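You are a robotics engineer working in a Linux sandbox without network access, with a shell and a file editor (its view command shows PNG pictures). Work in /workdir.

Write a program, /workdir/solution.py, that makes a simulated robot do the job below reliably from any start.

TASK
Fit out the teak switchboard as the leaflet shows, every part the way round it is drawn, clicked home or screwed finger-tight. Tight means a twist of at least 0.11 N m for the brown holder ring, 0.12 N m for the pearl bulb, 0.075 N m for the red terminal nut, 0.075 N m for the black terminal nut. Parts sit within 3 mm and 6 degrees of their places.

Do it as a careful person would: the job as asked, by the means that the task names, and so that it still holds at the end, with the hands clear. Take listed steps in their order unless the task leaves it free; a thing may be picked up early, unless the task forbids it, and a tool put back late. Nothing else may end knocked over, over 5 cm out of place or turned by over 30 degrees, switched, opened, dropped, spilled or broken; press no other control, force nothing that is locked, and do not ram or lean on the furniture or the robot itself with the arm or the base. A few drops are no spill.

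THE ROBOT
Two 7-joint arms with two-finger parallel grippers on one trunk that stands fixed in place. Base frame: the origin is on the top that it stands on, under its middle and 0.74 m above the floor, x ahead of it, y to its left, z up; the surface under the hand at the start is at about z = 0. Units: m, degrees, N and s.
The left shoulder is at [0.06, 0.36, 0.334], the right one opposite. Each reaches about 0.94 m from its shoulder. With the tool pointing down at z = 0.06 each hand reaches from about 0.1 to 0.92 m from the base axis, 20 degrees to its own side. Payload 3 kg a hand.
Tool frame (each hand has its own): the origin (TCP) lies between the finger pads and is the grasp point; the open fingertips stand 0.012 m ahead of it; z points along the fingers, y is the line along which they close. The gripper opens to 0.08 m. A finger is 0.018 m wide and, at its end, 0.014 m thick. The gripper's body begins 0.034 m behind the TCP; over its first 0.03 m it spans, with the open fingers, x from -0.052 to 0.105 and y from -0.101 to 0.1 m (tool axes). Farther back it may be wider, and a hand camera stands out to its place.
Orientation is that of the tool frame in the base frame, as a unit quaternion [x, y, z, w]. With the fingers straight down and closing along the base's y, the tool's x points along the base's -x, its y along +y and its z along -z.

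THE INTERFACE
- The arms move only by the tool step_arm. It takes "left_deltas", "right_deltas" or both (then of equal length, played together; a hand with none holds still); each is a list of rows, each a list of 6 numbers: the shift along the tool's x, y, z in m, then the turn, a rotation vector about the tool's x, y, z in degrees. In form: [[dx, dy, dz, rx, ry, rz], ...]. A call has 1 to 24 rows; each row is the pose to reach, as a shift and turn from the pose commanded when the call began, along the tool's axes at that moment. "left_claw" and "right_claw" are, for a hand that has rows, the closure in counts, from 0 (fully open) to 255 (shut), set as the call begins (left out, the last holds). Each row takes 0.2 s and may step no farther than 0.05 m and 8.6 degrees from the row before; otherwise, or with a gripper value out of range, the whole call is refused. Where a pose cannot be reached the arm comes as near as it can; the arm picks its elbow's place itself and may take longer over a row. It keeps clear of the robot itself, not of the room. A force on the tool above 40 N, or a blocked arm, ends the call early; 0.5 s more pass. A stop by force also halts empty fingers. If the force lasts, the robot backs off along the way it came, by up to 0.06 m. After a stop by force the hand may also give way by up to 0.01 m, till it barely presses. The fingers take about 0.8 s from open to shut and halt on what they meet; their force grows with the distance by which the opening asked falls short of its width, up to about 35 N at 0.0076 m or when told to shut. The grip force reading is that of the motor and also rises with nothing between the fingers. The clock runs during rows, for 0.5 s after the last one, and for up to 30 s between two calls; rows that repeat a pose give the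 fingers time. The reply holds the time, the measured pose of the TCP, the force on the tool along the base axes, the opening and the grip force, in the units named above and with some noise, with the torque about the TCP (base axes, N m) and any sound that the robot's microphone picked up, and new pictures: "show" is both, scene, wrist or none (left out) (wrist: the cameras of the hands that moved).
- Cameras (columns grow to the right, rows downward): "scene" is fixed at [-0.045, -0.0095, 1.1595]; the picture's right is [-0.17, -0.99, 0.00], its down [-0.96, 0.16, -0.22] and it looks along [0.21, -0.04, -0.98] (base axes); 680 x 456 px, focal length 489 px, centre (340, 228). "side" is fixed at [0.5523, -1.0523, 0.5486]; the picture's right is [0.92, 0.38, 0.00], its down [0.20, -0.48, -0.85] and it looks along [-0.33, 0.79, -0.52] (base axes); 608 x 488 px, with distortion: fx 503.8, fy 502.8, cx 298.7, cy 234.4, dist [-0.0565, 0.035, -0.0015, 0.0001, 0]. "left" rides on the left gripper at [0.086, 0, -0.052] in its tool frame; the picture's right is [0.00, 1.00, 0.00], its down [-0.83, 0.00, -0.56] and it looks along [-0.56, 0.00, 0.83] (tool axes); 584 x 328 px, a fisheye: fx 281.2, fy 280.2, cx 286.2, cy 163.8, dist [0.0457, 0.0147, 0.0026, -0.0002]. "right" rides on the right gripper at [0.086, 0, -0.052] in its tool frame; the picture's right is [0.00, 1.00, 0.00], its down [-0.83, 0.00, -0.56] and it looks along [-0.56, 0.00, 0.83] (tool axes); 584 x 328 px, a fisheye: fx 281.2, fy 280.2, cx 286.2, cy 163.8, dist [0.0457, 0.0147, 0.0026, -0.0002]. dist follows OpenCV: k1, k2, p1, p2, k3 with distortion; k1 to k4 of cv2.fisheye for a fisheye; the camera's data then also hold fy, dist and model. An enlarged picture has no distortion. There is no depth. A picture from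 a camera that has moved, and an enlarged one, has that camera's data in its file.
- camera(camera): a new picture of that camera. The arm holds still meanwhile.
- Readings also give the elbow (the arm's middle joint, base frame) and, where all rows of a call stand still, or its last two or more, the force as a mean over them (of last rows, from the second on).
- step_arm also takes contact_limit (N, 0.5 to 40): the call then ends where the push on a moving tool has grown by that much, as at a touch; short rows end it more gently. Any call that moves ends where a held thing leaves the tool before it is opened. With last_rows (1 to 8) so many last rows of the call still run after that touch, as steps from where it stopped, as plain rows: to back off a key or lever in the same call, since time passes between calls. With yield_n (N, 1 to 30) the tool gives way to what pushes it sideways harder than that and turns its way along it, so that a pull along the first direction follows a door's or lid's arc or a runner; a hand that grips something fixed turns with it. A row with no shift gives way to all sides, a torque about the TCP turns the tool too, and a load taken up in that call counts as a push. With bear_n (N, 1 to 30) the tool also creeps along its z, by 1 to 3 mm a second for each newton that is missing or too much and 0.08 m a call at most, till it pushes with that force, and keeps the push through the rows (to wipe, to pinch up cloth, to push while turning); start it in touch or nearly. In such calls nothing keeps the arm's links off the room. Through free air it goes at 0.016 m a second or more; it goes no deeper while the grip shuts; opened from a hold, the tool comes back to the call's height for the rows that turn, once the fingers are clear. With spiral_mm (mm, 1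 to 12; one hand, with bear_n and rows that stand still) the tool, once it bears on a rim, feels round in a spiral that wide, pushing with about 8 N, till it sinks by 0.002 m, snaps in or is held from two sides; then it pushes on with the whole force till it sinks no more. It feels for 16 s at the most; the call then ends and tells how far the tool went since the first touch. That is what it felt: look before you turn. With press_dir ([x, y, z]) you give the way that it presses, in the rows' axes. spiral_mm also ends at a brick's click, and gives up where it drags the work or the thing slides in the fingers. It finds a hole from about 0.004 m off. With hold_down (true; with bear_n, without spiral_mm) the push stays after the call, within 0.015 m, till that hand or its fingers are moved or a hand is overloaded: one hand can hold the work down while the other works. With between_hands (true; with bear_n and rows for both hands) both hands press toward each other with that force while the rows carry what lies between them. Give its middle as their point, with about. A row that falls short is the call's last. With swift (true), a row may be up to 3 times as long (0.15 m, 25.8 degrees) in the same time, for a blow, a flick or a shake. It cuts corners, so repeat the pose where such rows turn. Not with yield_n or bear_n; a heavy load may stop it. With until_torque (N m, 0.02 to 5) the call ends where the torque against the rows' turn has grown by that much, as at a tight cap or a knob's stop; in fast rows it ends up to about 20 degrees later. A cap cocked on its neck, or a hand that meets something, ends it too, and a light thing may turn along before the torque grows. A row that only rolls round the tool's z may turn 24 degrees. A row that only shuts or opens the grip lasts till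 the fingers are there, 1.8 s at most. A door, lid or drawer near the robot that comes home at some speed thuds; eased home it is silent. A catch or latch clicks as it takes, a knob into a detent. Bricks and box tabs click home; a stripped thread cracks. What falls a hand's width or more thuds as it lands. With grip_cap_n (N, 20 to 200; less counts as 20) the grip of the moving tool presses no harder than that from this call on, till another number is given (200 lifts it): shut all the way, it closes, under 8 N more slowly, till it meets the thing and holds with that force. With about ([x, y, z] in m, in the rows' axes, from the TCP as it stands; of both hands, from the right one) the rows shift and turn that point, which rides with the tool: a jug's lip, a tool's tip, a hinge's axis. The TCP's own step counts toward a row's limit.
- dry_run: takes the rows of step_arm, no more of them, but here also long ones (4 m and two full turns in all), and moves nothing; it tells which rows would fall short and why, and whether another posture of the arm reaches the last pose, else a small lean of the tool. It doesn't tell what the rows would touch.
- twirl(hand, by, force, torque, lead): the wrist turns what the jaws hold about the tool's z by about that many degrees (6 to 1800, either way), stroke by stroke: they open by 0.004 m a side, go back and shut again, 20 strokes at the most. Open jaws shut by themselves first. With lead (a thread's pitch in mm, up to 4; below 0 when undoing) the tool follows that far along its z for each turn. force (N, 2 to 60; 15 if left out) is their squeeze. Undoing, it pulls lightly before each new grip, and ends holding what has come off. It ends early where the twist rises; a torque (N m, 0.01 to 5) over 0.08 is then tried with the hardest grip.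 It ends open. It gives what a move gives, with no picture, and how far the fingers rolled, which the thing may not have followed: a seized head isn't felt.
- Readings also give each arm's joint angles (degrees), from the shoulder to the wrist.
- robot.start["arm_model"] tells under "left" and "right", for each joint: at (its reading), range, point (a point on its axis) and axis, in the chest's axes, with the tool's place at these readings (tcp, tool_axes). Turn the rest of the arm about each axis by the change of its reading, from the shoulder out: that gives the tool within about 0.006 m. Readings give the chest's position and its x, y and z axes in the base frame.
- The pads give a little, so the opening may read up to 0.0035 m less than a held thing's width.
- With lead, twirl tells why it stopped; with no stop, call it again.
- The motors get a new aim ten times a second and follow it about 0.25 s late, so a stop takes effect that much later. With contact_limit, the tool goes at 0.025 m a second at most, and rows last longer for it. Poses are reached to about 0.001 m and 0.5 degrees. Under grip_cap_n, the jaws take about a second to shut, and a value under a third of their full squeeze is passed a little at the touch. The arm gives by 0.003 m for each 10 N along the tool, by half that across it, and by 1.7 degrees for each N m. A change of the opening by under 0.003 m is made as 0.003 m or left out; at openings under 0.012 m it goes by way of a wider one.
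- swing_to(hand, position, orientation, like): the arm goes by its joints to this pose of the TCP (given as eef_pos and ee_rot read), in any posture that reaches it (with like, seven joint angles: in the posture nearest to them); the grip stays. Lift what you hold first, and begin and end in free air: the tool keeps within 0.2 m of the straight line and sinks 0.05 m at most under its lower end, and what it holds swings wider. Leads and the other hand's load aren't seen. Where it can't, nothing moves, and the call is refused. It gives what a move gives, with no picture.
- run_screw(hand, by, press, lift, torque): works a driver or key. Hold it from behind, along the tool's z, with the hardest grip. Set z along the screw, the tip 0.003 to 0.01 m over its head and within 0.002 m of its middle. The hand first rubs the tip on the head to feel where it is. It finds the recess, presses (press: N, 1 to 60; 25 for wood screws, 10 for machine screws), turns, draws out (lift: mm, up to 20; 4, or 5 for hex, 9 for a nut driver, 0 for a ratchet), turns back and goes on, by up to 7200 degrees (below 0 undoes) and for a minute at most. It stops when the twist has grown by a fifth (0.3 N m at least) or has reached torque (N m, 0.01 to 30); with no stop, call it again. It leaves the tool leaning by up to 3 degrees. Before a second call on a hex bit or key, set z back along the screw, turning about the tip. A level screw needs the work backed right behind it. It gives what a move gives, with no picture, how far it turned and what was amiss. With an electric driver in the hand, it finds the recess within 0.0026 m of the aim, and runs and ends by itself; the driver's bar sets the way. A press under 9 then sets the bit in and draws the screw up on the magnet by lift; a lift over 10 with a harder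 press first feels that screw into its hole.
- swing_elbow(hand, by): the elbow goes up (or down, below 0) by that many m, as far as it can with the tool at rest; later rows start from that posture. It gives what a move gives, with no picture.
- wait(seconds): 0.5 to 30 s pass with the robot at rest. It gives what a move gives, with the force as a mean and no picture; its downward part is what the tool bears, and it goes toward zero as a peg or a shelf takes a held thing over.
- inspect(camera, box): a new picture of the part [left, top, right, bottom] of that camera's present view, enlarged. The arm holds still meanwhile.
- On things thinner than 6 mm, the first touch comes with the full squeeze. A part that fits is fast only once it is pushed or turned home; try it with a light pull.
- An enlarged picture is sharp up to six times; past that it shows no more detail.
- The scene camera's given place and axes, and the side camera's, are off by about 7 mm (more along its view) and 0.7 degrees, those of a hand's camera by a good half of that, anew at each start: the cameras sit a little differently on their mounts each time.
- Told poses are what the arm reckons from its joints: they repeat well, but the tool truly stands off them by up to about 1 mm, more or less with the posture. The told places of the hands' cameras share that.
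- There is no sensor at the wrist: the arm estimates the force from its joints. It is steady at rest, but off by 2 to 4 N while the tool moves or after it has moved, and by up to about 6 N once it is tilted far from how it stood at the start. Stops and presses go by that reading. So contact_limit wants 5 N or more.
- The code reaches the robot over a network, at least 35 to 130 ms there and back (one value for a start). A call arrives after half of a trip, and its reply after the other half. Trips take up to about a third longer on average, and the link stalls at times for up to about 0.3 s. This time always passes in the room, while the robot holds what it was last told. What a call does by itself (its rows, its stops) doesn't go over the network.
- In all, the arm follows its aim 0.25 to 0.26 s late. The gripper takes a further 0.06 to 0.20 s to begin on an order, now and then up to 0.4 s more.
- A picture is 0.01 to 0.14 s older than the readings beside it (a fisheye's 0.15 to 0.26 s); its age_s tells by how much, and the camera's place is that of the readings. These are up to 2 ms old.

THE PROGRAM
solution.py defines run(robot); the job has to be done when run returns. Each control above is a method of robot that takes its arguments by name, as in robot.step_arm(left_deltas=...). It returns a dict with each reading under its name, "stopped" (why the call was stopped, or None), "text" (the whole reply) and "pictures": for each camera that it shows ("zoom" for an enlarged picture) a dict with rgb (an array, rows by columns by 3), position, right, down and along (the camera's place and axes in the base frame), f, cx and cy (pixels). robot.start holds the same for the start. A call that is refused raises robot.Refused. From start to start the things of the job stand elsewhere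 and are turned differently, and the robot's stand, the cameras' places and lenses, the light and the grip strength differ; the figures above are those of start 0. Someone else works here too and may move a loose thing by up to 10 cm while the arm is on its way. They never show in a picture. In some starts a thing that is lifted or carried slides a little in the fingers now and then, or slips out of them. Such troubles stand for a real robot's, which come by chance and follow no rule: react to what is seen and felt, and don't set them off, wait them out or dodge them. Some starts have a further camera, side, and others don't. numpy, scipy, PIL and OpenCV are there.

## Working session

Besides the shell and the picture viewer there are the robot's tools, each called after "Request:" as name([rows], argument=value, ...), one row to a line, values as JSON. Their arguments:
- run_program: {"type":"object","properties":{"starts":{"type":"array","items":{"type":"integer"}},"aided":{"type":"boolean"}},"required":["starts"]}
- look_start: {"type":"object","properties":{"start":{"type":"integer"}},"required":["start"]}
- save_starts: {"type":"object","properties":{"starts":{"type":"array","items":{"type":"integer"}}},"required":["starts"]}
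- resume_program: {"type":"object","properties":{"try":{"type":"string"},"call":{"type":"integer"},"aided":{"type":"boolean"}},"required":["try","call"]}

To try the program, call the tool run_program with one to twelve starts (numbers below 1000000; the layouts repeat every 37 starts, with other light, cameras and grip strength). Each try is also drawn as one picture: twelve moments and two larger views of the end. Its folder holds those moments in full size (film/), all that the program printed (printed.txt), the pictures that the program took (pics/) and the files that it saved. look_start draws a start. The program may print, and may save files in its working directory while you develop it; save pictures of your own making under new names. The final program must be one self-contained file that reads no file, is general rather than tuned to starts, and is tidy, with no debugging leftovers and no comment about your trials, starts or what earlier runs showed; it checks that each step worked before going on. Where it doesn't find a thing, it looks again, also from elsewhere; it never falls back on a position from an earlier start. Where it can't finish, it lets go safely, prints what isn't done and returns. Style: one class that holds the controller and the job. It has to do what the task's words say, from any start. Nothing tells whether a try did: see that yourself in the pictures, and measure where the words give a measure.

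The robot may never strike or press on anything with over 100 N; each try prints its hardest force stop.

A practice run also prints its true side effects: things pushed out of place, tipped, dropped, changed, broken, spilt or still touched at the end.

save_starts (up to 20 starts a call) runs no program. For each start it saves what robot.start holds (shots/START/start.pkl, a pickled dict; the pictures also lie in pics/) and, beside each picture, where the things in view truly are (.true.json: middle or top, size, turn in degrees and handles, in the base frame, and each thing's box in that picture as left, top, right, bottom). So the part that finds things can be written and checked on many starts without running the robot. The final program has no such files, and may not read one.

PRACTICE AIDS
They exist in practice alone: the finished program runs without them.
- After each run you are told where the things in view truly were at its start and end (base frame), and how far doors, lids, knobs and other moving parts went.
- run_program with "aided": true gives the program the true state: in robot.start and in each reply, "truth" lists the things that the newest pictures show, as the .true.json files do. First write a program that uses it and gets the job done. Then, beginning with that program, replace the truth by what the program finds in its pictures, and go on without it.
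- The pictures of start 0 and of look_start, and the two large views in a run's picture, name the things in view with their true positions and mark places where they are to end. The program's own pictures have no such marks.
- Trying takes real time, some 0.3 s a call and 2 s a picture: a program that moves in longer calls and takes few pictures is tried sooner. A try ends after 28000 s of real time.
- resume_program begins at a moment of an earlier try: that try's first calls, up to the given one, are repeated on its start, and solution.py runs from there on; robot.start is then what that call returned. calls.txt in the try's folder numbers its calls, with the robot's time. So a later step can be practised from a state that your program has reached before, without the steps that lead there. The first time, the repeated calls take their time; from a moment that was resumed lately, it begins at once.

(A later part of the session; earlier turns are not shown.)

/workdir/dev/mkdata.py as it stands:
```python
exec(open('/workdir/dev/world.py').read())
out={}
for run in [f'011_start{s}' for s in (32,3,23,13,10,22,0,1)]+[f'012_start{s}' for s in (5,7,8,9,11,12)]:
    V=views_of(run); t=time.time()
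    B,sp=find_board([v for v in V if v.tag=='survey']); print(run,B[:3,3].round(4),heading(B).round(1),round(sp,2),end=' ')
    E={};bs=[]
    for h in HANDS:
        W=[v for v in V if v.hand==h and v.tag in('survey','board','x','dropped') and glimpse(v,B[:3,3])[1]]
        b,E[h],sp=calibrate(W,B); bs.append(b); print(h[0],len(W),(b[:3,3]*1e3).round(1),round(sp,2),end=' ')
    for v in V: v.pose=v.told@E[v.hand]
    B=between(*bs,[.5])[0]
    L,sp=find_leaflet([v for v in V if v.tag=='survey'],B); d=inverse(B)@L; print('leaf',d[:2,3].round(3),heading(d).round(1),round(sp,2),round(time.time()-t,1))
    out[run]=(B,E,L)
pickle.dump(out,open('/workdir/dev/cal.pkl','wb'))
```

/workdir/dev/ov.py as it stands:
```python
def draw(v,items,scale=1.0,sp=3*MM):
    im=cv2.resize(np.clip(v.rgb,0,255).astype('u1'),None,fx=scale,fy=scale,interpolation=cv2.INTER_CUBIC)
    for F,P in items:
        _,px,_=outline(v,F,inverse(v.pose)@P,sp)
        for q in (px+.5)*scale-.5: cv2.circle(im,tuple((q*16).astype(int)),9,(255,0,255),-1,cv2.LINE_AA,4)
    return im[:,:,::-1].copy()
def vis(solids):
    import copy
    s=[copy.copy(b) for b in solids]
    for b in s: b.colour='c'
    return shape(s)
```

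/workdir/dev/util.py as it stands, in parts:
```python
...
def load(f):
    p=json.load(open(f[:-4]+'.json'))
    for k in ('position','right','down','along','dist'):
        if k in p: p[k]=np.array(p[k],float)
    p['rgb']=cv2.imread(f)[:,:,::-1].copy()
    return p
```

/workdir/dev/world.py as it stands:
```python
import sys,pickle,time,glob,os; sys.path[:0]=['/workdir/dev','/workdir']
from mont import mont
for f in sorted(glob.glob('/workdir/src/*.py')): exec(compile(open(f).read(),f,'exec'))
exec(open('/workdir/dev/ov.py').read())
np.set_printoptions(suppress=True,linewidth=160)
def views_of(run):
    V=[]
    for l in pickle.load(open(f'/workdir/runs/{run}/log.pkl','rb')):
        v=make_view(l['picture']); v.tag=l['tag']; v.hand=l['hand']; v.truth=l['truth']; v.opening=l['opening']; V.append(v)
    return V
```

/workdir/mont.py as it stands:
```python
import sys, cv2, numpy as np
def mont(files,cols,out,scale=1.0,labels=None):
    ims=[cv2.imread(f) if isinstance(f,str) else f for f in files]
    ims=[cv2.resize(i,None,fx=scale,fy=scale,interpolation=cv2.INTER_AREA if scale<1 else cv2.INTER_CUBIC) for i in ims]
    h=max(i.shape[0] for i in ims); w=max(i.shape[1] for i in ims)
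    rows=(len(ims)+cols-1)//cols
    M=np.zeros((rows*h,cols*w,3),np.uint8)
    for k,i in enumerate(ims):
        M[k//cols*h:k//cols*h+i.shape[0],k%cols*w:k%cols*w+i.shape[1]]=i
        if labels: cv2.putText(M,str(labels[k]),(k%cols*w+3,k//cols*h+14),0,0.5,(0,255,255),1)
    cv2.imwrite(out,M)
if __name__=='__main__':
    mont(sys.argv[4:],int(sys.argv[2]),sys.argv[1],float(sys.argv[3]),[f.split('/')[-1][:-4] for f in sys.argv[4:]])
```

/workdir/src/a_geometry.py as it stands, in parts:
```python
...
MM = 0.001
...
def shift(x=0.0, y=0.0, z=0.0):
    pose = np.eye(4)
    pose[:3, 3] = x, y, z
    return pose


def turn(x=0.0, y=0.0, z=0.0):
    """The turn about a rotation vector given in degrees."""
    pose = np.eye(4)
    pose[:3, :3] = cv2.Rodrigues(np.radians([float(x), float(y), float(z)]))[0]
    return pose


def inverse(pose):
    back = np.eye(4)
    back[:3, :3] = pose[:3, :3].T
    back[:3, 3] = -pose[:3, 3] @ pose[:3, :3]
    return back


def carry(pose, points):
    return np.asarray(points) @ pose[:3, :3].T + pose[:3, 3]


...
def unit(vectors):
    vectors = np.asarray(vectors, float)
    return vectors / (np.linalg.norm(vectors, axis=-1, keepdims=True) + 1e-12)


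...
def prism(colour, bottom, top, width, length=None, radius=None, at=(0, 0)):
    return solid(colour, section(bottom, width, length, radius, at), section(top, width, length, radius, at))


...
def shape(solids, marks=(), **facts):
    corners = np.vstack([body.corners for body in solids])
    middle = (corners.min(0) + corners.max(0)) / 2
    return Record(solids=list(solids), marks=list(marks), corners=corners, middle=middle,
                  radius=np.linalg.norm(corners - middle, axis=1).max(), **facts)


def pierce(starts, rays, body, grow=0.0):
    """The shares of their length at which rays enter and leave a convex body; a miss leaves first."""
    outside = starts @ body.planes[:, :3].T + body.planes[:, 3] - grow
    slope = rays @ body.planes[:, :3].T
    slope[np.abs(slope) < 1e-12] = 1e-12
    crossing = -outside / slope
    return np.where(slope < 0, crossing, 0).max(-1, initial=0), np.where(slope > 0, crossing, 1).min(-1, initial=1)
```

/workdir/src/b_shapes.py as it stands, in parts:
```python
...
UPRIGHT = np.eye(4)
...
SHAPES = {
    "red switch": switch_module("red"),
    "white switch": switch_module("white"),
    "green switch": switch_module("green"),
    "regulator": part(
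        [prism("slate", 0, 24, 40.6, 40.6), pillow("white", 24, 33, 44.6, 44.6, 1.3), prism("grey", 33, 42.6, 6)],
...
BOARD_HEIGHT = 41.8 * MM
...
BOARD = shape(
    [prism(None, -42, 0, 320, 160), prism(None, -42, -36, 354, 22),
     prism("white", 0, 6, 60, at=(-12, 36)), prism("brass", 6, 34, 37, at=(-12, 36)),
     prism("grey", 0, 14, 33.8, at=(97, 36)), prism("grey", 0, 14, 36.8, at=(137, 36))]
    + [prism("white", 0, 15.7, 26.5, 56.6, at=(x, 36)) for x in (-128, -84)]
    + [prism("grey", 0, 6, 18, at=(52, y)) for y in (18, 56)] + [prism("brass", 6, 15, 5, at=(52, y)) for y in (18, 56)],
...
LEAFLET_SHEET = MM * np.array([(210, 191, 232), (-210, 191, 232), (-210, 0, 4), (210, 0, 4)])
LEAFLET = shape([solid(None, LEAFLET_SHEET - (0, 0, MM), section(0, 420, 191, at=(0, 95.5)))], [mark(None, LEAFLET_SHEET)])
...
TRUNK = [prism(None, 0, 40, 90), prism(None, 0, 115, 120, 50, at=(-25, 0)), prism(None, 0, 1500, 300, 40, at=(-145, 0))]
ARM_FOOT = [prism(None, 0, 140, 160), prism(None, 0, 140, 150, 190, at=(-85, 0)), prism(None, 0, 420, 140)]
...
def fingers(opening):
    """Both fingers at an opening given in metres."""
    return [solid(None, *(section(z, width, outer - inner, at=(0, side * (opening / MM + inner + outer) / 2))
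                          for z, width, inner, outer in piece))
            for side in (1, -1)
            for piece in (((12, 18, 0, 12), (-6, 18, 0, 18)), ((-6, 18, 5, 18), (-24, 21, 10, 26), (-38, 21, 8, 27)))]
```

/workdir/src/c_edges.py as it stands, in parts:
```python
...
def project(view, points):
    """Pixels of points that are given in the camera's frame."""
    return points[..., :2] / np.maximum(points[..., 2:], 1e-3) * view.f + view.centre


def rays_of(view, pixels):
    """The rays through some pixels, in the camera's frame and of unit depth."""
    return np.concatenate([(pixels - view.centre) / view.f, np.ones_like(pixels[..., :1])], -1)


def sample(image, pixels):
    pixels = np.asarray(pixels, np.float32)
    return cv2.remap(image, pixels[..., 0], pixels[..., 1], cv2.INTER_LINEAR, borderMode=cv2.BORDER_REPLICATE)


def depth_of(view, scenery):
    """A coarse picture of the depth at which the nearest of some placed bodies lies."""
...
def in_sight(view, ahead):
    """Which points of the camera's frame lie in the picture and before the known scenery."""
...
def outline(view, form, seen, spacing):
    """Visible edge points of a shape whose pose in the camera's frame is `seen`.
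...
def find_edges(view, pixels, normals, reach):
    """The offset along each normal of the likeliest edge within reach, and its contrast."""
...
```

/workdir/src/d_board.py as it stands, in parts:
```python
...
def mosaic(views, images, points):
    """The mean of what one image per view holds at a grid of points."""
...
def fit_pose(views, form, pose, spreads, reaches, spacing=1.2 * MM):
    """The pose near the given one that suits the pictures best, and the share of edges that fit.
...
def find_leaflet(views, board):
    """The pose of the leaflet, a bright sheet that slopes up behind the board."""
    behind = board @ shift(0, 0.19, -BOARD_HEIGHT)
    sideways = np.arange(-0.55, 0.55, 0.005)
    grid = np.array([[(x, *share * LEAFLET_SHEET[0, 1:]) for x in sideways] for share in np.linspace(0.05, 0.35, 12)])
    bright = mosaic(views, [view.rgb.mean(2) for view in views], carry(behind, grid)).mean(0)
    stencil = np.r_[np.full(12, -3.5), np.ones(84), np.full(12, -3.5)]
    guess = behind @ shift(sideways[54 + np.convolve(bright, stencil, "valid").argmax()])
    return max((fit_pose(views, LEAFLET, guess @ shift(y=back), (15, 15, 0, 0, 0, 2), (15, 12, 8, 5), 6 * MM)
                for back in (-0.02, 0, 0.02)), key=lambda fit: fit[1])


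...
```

```bash
cd /workdir && sed -n 25,81p dev/exp2.py | cut -c1-260; cat runs/010_start*/printed.txt runs/010_start*/log.txt 2>/dev/null | grep -o "\(heard\|stopped\|felt\|spiral\|feel\)[^|]*" | sed 's/[0-9.]\+/#/g' | sort | uniq -c | sort -rn | cut -c1-260 | head -20
```

```text
        T=shift(off[0]*MM,off[1]*MM)@shift(*(BO@st.pose)[:3,3])@G@turn(z=yaw)@DOWN
        print('seat z',T[2,3],'mouth',T[2,3]+st.depth)
        s.swing(h,shift(z=st.depth+.09)@T); s.go(h,shift(z=st.depth+.004)@T); s.settle(h,shift(z=st.depth+.004)@T,1); s.snap(h)
        r=s.go(h,shift(z=-.008)@T,step=.004,contact_limit=7,hold=2); s.tell(r); s.snap(h)
        return T
    def bear(s,h,n,rows=6,**k):
        r=s.call('step_arm',**{h+'_deltas':[[0]*6]*rows},bear_n=n,**k); s.tell(r); s.snap(h)
    def leave(s,h,w):
        s.claw(h,w); s.go(h,shift(z=.1)@s.T(h)); s.snap(h)

LIMIT=420
def run(robot):
    import sys
    out=sys.stdout; sys.stdout=open('log.txt','w',buffering=1)
    try: work(robot)
    except SystemExit as e: print(e)
    finally: sys.stdout=out
def work(robot):
    s=E(robot); n=int(os.getcwd().split('start')[-1])
    h=s.h='right' if n in(154,) else 'left'
    o='left' if h=='right' else 'right'; k=1 if o=='left' else -1
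    s.swing(o,shift(0.25,k*0.689,0.38)@turn(z=k*60)@DOWN)
    def pull():
        r=s.go(h,shift(z=.011)@s.T(h),step=.003,hold=2); s.tell(r)
    if n==6:
        G=s.pick(h,'fuse carrier',30); T=s.put(h,'fuse carrier',G,0); s.bear(h,15,10); s.bear(h,28,10); pull(); s.leave(h,20)
        G=s.pick(h,'white switch',-94); T=s.put(h,'white switch',G,-90,(1.5,0)); s.bear(h,28,3,spiral_mm=3); s.bear(h,28); pull(); s.leave(h,52)
        G=s.pick(h,'red switch',61); T=s.put(h,'red switch',G,-90,(2,2)); s.bear(h,28,3,spiral_mm=4); s.bear(h,28); s.leave(h,52)
    if n==43:
        G=s.pick(h,'grey capacitor',-139); T=s.put(h,'grey capacitor',G,-180); s.bear(h,15,10); s.bear(h,28,10); pull(); s.leave(h,36)
        G=s.pick(h,'blue pilot light',0); T=s.put(h,'blue pilot light',G,-90,(2,0)); s.bear(h,28,3,spiral_mm=3); s.bear(h,28); s.leave(h,28)
    if n==191:
        G=s.pick(h,'grey capacitor',-139); T=s.put(h,'grey capacitor',G,-120); s.bear(h,15,10); s.bear(h,28,10); pull(); s.leave(h,36)
    if n==80:
        G=s.pick(h,'holder ring',0); T=s.put(h,'holder ring',G,0)
        for i in range(4):
            r=s.call('twirl',hand=h,by=720,force=15,torque=0.15,lead=2.0); s.tell(r); s.snap(h); print(s.st[h+'_joint angles'])
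            if r['stopped']: break
        s.leave(h,58)
    if n in(117,228):
        G=s.pick(h,'regulator',-146); T=s.put(h,'regulator',G,-180); s.bear(h,15,10); s.bear(h,28,10); s.leave(h,52)
        G=s.pick(h,'knob',-99); T=s.put(h,'knob',G,-90 if n==117 else -60); s.bear(h,15,10); s.bear(h,28,10); pull(); s.leave(h,32)
    if n==154:
        G=s.pick(h,'outlet',17+90); T=s.put(h,'outlet',G,0); s.bear(h,28,14); s.leave(h,52)
        P=shift(0.384,-0.397,0.02)@turn(z=86)@turn(x=90)@shift(z=-0.0225)
        G=shift(0,0.002,0.0324)@turn(x=-36)@turn(z=-90)@DOWN@shift(z=-PAD_AHEAD-0.002)
        T=P@G
        s.swing(h,shift(z=.14)@T); s.claw(h,56); s.snap(h); s.go(h,shift(z=.04)@T); s.go(h,T,step=.01,contact_limit=10,hold=1); s.claw(h,0); s.snap(h)
        s.go(h,shift(z=.1)@T)
        P=shift(*carry(BO,(0.310,-0.010,0))[:2],0.0036)@turn(z=180); T=P@G
        s.go(h,shift(z=.1)@T); s.go(h,shift(z=.025)@T,hold=1); s.snap(h); s.tell(s.go(h,shift(z=-.004)@T,step=.004,contact_limit=7,hold=1)); s.snap(h)
        s.leave(h,52)
        G=shift(z=0.037); T=P@G@turn(z=180)@DOWN
        s.swing(h,shift(z=.1)@T); s.snap(h); s.go(h,shift(z=.03)@T); s.go(h,T,step=.01,contact_limit=10,hold=1); s.claw(h,0); s.go(h,shift(z=.1)@T); s.snap(h)
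        T=s.put(h,'tester',G,90); s.bear(h,15,10); s.bear(h,28,10); s.bear(h,28,10); s.leave(h,52)
    s.call('camera',camera='scene')
    s.save()
     18 stopped in row # (left hand): the force on the tool changed by as much as was asked; the commanded pose now lies on the row's line, as far along as the tool got
      7 heard: snap
      6 stopped in row # (right hand): the force on the tool changed by as much as was asked; the commanded pose now lies on the row's line, as far along as the tool got
      4 stopped in row # (left hand): it sank and bears again, or is held from two sides; the commanded pose is now the measured one
      3 stopped in row # (left hand): the force on the tool passed its limit at # N (the readings are from after the stop); the commanded pose is now the measured one
      2 heard: snap 
      1 stopped: the grip shut on nothing
      1 heard: thud 
```

```bash
cd /workdir && cat >> dev/world.py <<'E'
def scene_of(run):
    B,E,L=pickle.load(open('/workdir/dev/cal.pkl','rb'))[run]; V=views_of(run)
    for v in V: v.pose=v.told@E[v.hand]
    return V,B,L
E
sed -i 's/v.opening=l\[.opening.\];/v.opening=l["opening"]; v.tool=l["tool"];/' dev/world.py
python - <<'E'
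exec(open('/workdir/dev/world.py').read())
ims=[]
for run in ('011_start32','011_start3','011_start13','011_start0','012_start12','012_start9'):
    V,B,L=scene_of(run); S=[v for v in V if v.tag=='survey']
    X,Y=np.meshgrid(np.arange(-.55,.55,.002),np.arange(1.1,-.3,-.007))
    grid=carry(B@shift(0,.193,-BOARD_HEIGHT),np.stack([X,Y*.191,Y*.228+.004],-1))
    im=np.stack([mosaic(S,[v.rgb[...,c] for v in S],grid) for c in(2,1,0)],-1).astype('u1')
    c=carry(inverse(B@shift(0,.193,-BOARD_HEIGHT))@L,LEAFLET_SHEET); cv2.polylines(im,[np.int32(np.c_[(c[:,0]+.55)/.002,(1.1-c[:,1]/.191)/.007])],True,(255,0,255))
    ims.append(im)
mont(ims,2,'v/a.png')
E
grep -h -B1 -A1 "sank" runs/010_start6/log.txt | cut -c1-600 | head -8
```

```text
  [inspect real 1.8 sim 0.0] 
  [step_arm real 5.7 sim 3.7] stopped in row 3 (left hand): it sank and bears again, or is held from two sides; the commanded pose is now the measured one
TEXT time_s: 51.7 | left_eef_pos: [0.3401, 0.1078, 0.0547] | left_wrist_force: [-1.0, 1.4, 1.4] | left_mean force: [-2.08, 1.79, 11.49] | left_wrist_torque: [-0.29, 0.18, -0.22] | left_grip_width: 0.0437 | left_gripper_force: 37.6 | the left tool went since the first touch: [-0.0003, 0.0001, -0.0149] | heard: snap | stopped in row 3 (left hand): it sank and bears again, or is held from two sides; the commanded pose is now the measured one
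  [inspect real 2.0 sim 0.0] 
```

View /workdir/v/a.png

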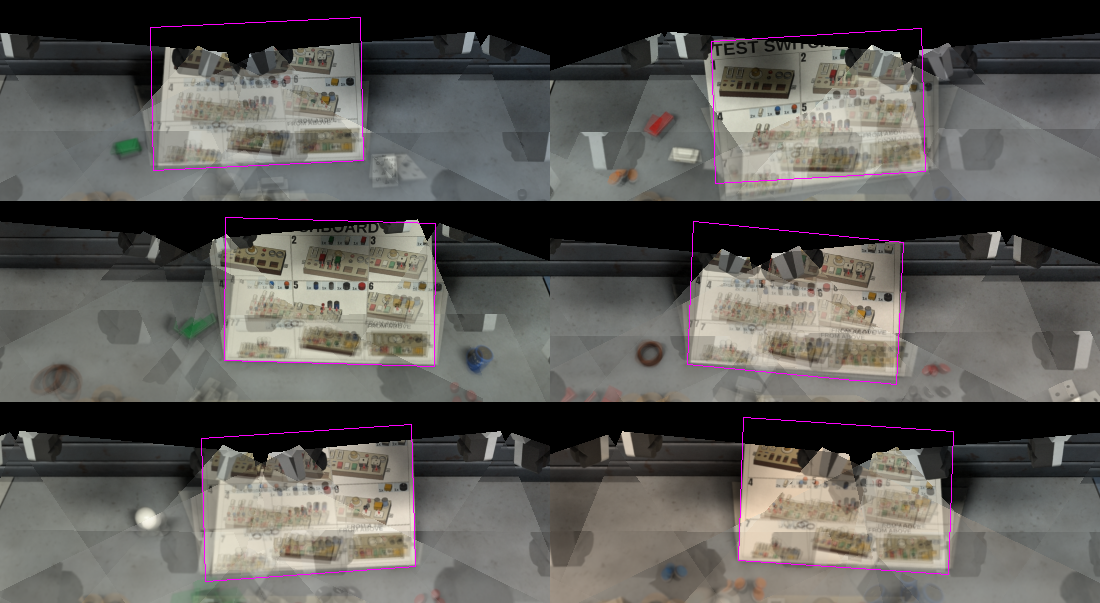

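```bash
cd /workdir && python - <<'E'
s=open('src/d_board.py').read()
s=s.replace('''    return max((fit_pose(views, LEAFLET, guess @ shift(y=back), (15, 15, 0, 0, 0, 2), (15, 12, 8, 5), 6 * MM)
                for back in (-0.02, 0, 0.02)), key=lambda fit: fit[1])''','''    return max((fit_pose(views, LEAFLET, guess @ shift(y=back) @ turn(z=angle), (20, 20, 0, 0, 0, 4), (18, 15, 10, 6, 4), 8 * MM)
                for back in (-0.04, -0.015, 0.01) for angle in (-5, 0, 5)), key=lambda fit: fit[1])''')
open('src/d_board.py','w').write(s)
E
python dev/mkdata.py | sed 's/\[.*leaf//' | tr '\n' ';'
python - <<'E'
exec(open('/workdir/dev/world.py').read())
ims=[]
for run in ('011_start3','011_start0','012_start8','011_start1'):
    V,B,L=scene_of(run); S=[v for v in V if v.tag=='survey']; S.sort(key=lambda v:-len(outline(v,LEAFLET,inverse(v.pose)@L,.008)[0]))
    for v in S[:2]: ims.append(draw(v,[(LEAFLET,L)],sp=.002))
mont(ims,4,'v/a.png',.65)
E
```

```text
011_start32  [-0.033  0.182] 1.9 0.8 3.8;011_start3  [-0.003  0.143] 6.8 0.66 4.5;011_start23  [-0.003  0.193] 0.1 0.68 3.9;011_start13  [0.108 0.186] -1.0 0.76 3.8;011_start10  [-0.     0.193] -0.0 0.76 3.9;011_start22  [-0.016  0.195] -0.0 0.74 3.1;011_start0  [-0.066  0.171] -3.8 0.81 4.0;011_start1  [-0.001  0.193] 0.4 0.63 3.9;012_start5  [0.012 0.195] -0.2 0.78 5.2;012_start7  [-0.018  0.186] -1.6 0.74 3.7;012_start8  [0.007 0.193] 0.7 0.56 3.9;012_start9  [0.038 0.182] -2.7 0.67 3.8;012_start11  [-0.     0.199] 1.1 0.55 4.0;012_start12  [0.07  0.173] 2.7 0.8 3.8;
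```

View /workdir/v/a.png

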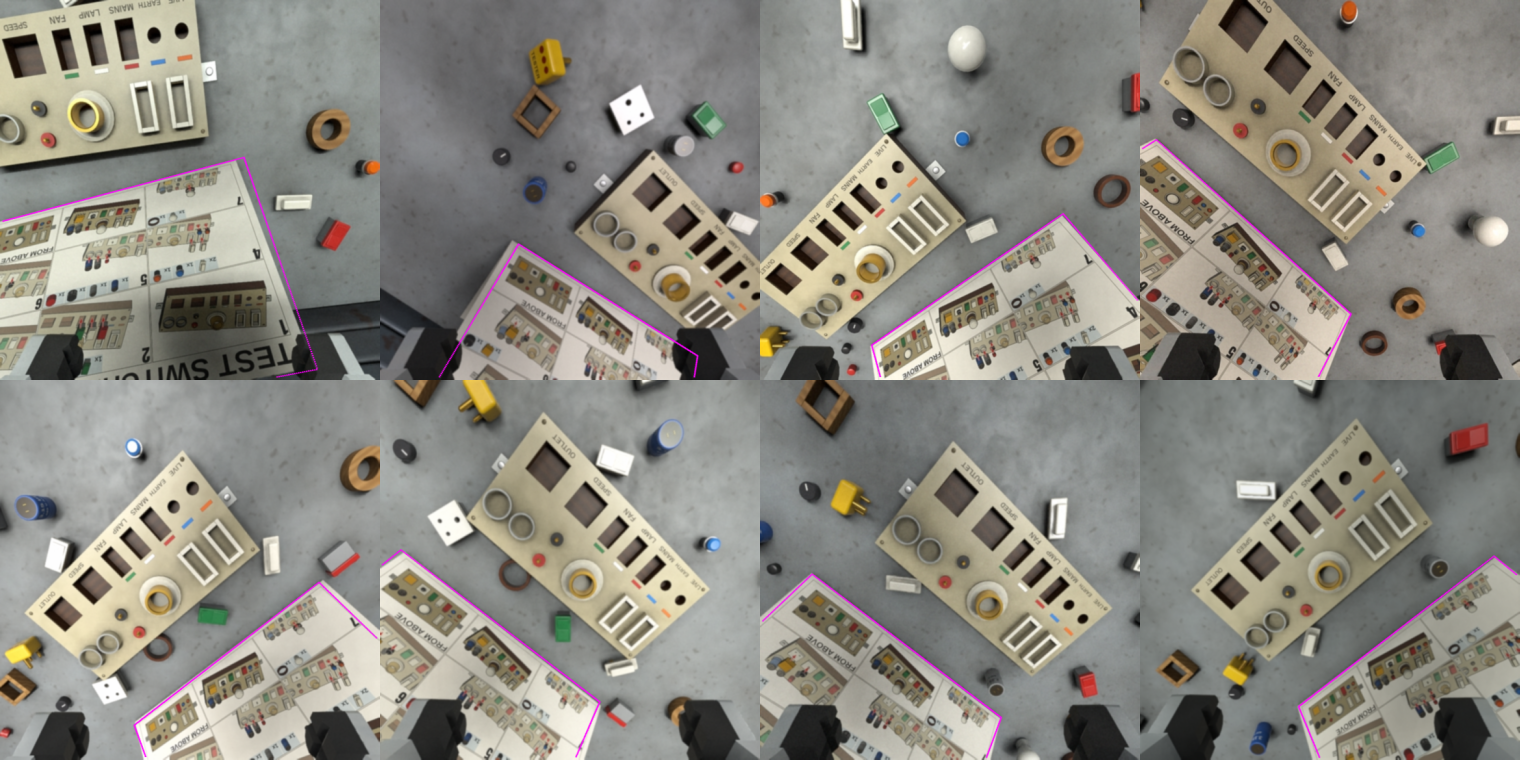

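```bash
cd /workdir && python - <<'E'
exec(open('/workdir/dev/world.py').read())
from scipy.optimize import least_squares
for run in [f'011_start{s}' for s in (32,3,23,13,10,22,0,1)]:
    V,B,L=scene_of(run); S=[v for v in V if v.tag in('survey','board')]
    for v in S: v.rgb=cv2.morphologyEx(v.rgb,cv2.MORPH_CLOSE,np.ones((9,9))); v.depth=depth_of(v,[(fingers(v.opening),v.tool),(BOARD.solids[:1],B)])
    def sheet(p): return carry(L@shift(p[0]*MM,p[1]*MM)@turn(z=p[2]),MM*np.array([(p[3],p[4],232),(-p[3],p[4],232),(-p[3],0,4),(p[3],0,4)]))
    def pts(p):
        c=sheet(p); t=np.linspace(0,1,40)[:,None]; return np.vstack([c[2]+t*(c[3]-c[2]),c[2]+.8*t*(c[1]-c[2]),c[3]+.8*t*(c[0]-c[3])]),np.repeat(unit([c[3]-c[2],c[1]-c[2],c[0]-c[3]]),40,0)
    p=np.array([0,0,0,210,191.])
    for reach in(25,18,12,8,5):
        M=[]
        for v in S:
            P,D=pts(p); A=carry(inverse(v.pose),P); k=in_sight(v,A)
            if k.sum()<5: continue
            px=project(v,A)[k]; d=unit(project(v,carry(inverse(v.pose),P+1e-4*D))[k]-px); n=d[:,::-1]*(1,-1); o,c=find_edges(v,px,n,reach); M.append((v,k,px+o[:,None]*n,n,np.clip(c/.1,0,1)))
        r=least_squares(lambda p:np.concatenate([((project(v,carry(inverse(v.pose),pts(p)[0]))[k]-g)*n).sum(1)*w for v,k,g,n,w in M]),p,loss='cauchy',f_scale=reach/4); p=r.x
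    print(run,p.round(1),np.median(abs(r.fun)).round(2))
E
```

```text
011_start32 [  1.4   0.4  -0.1 209.9 129.1] 0.45
011_start3 [ 13.    0.1   0.  209.8 127.4] 0.32
011_start23 [  2.    0.6  -0.2 209.6 128.8] 0.6
011_start13 [  1.7   0.3  -0.1 210.3 129.2] 0.16
011_start10 [ -0.2   0.5   0.  210.3 128.4] 0.26
011_start22 [  1.6   0.1  -0.  210.1 127.4] 0.38
011_start0 [  2.1   0.5  -0.1 209.7 129.7] 0.46
011_start1 [  1.    0.6  -0.3 210.3 128. ] 0.51
```

```bash
cd /workdir && cat >> dev/world.py <<'E'
NAMES={'red switch module':'red switch','white switch module':'white switch','green switch module':'green switch','speed regulator':'regulator','black regulator knob':'knob','three-pin outlet module':'outlet','yellow plug-in tester':'tester','orange pilot light':'orange pilot light','blue pilot light':'blue pilot light','porcelain fuse carrier':'fuse carrier','brown holder ring':'holder ring','pearl bulb':'bulb','red terminal nut':'red nut','black terminal nut':'black nut','grey test capacitor':'grey capacitor'}
def true_pose(t):
    k=NAMES[t['name']]
    if k=='tester': return shift(*t['centre'])@turn(z=t['yaw'])@turn(x=90)@shift(z=-.0225)
    return shift(*t['centre'][:2])@turn(z=t['yaw'])
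def scenery(v,B,L): return [(fingers(v.opening),v.tool),(BOARD.solids,B),(LEAFLET.solids,L),(TRUNK,UPRIGHT),(ARM_FOOT,shift(.06,.36)),(ARM_FOOT,shift(.06,-.36))]
E
python - <<'E'
exec(open('/workdir/dev/world.py').read())
import collections
D=collections.defaultdict(list); td=0;nv=0
for run in [f'011_start{s}' for s in (32,3,23,13,10,22,0,1)]:
    V,B,L=scene_of(run)
    for v in V:
        if not(v.tag in('survey','board') or v.tag.startswith('wide')): continue
        t=time.time(); v.depth=depth_of(v,scenery(v,B,L)); td+=time.time()-t; nv+=1
        tab=depth_of(v,[([prism(None,-60,-42,1160,780,at=(0,20))],B)])<v.depth
        if tab.mean()<.15: continue
        small=cv2.resize(v.rgb,tab.shape[::-1],interpolation=cv2.INTER_AREA); g=np.median(small[tab],0)
        D['cast '+run[-2:]+v.hand[0]].append(np.r_[g/g.mean()*100,g.mean()][[0,2,3]][None]/(1,100,100))
        small[~tab]=g; loc=cv2.resize(cv2.medianBlur(small.mean(2).astype('u1'),45 if v.tag=='survey' else 71),tuple(v.size)).astype('f4')
        hsv=cv2.cvtColor((v.rgb*(g.mean()/g)/loc[...,None]).astype('f4'),cv2.COLOR_RGB2HSV); hsv[...,0]=(hsv[...,0]+60)%360-60
        D['table'].append(hsv[2::4,2::4][tab[:hsv[2::4].shape[0],:hsv[:,2::4].shape[1]]][::50])
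        for t in v.truth:
            k=NAMES[t['name']]
            if t['tilt'] not in(0,90): continue
            seen=inverse(v.pose)@true_pose(t); F=SHAPES[k]; px=project(v,carry(seen,F.corners)); lo,hi=px.min(0),px.max(0)
            G=np.stack(np.meshgrid(*np.linspace(lo,hi,20).T),-1).reshape(-1,2); R=rays_of(v,G); eye=inverse(seen)[:3,3]
            d=np.array([np.where(a<b,a,1) for a,b in(pierce(eye,FAR*R@seen[:3,:3],b) for b in F.solids)]); A=FAR*R*d.min(0)[:,None]; ok=(d.min(0)<1)&in_sight(v,A)
            for i,b in enumerate(F.solids):
                m=cv2.erode((ok&np.isin(d.argmin(0),[j for j,c in enumerate(F.solids) if c.colour==b.colour])).reshape(20,20).astype('u1'),np.ones((3,3)),borderValue=0).ravel()>0
                top=carry(inverse(seen),A)[:,2]>.0499
                for nm,mm in(((b.colour,m),) if 'capac' not in k else(('top',m&top),('side',m&~top))):
                    if mm.any(): D[k+':'+nm].append(sample(hsv,G[mm][None])[0])
print(td/nv)
for k in sorted(D):
    X=np.vstack(D[k]); p=np.percentile(X,[5,20,50,80,95],axis=0)
    if k.startswith('cast') and '3' not in k: continue
    print(f'{k:26s}',p[:,0].round().astype(int),(p[:,1]*100).round().astype(int),(p[:,2]*100).round().astype(int))
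E
```

```text
0.008923023789372276
black nut:black            [-30  -9  27 155 244] [ 1  2  3  5 11] [17 27 41 65 93]
blue pilot light:black     [-15  51 187 225 265] [ 1  2  4  7 11] [12 16 20 26 37]
blue pilot light:blue      [211 211 213 214 217] [38 61 75 80 83] [ 63  97 135 155 185]
bulb:grey                  [ 26  36  49 101 173] [ 1  2  3  6 11] [ 31  45  60  83 113]
bulb:white                 [22 32 36 40 49] [ 3  5  6  7 10] [ 78 114 151 175 198]
cast 13l                   [101 101 101 101 102] [96 97 97 97 97] [ 84  91 102 113 124]
cast 13r                   [ 99  99  99  99 100] [97 98 98 98 98] [104 108 118 127 136]
cast 23l                   [ 99  99 100 100 100] [98 98 99 99 99] [ 86  98 117 126 133]
cast 23r                   [103 103 103 103 104] [94 95 95 95 95] [ 98 108 114 128 133]
cast 32l                   [98 98 98 99 99] [ 99 100 100 100 101] [ 98 105 127 134 139]
cast 32r                   [94 95 95 95 95] [103 104 104 104 105] [ 95  97 103 117 120]
cast t3l                   [98 98 98 98 99] [ 98  99 100 100 100] [ 93 100 121 131 147]
cast t3r                   [ 99  99 100 100 100] [100 100 100 101 101] [ 82  92 106 115 123]
fuse carrier:grey          [29 35 40 42 48] [ 8 11 15 48 70] [29 39 49 56 67]
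fuse carrier:white         [22 33 36 39 46] [ 3  7  9 11 14] [ 66  96 145 181 204]
green switch:green         [131 135 138 139 141] [18 38 54 61 65] [ 45  80  97 113 137]
green switch:slate         [ -8  35 164 220 258] [1 1 3 4 7] [27 32 46 62 77]
grey capacitor:side        [-11  24  71 204 244] [ 1  1  2  5 18] [27 38 49 65 96]
grey capacitor:top         [-14  12  30  35  41] [ 2  4 11 27 36] [ 41  50  82 148 172]
holder ring:brown          [ -3  14  17  38 191] [ 0  1 20 44 54] [16 33 62 78 89]
knob:black                 [-39  -4 189 265 282] [1 2 3 5 7] [19 29 43 62 99]
orange pilot light:black   [  1  40 175 221 249] [ 1  2  4  8 14] [ 9 15 19 25 34]
orange pilot light:orange  [16 19 21 23 24] [16 67 83 90 94] [ 73 120 155 175 202]
outlet:slate               [ 21 120 202 232 254] [1 2 3 5 7] [19 22 29 39 61]
outlet:white               [-11  29  35  40  78] [2 4 6 7 9] [ 84 158 181 192 214]
red nut:red                [0 1 2 2 3] [41 52 63 71 76] [ 42  70 125 148 173]
red switch:red             [1 2 2 2 3] [34 53 72 79 82] [ 71 119 143 159 177]
red switch:slate           [-12  46 178 211 253] [1 1 2 4 8] [28 33 41 58 66]
regulator:slate            [ 18  42 179 219 256] [1 1 3 4 7] [24 32 43 58 66]
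regulator:white            [26 32 36 41 94] [3 5 7 8 9] [111 144 174 190 210]
table                      [-20  37 188 226 268] [0 1 1 3 9] [ 51  87 101 109 129]
tester:brass               [38 40 41 42 45] [35 46 65 73 77] [ 59  75 104 140 168]
tester:yellow              [40 43 44 45 46] [56 67 78 84 89] [ 56  83 161 185 199]
white switch:slate         [  9  42 138 221 254] [1 1 3 5 9] [22 30 41 57 67]
white switch:white         [ 2 27 34 39 45] [3 5 6 7 8] [110 160 177 199 234]
```

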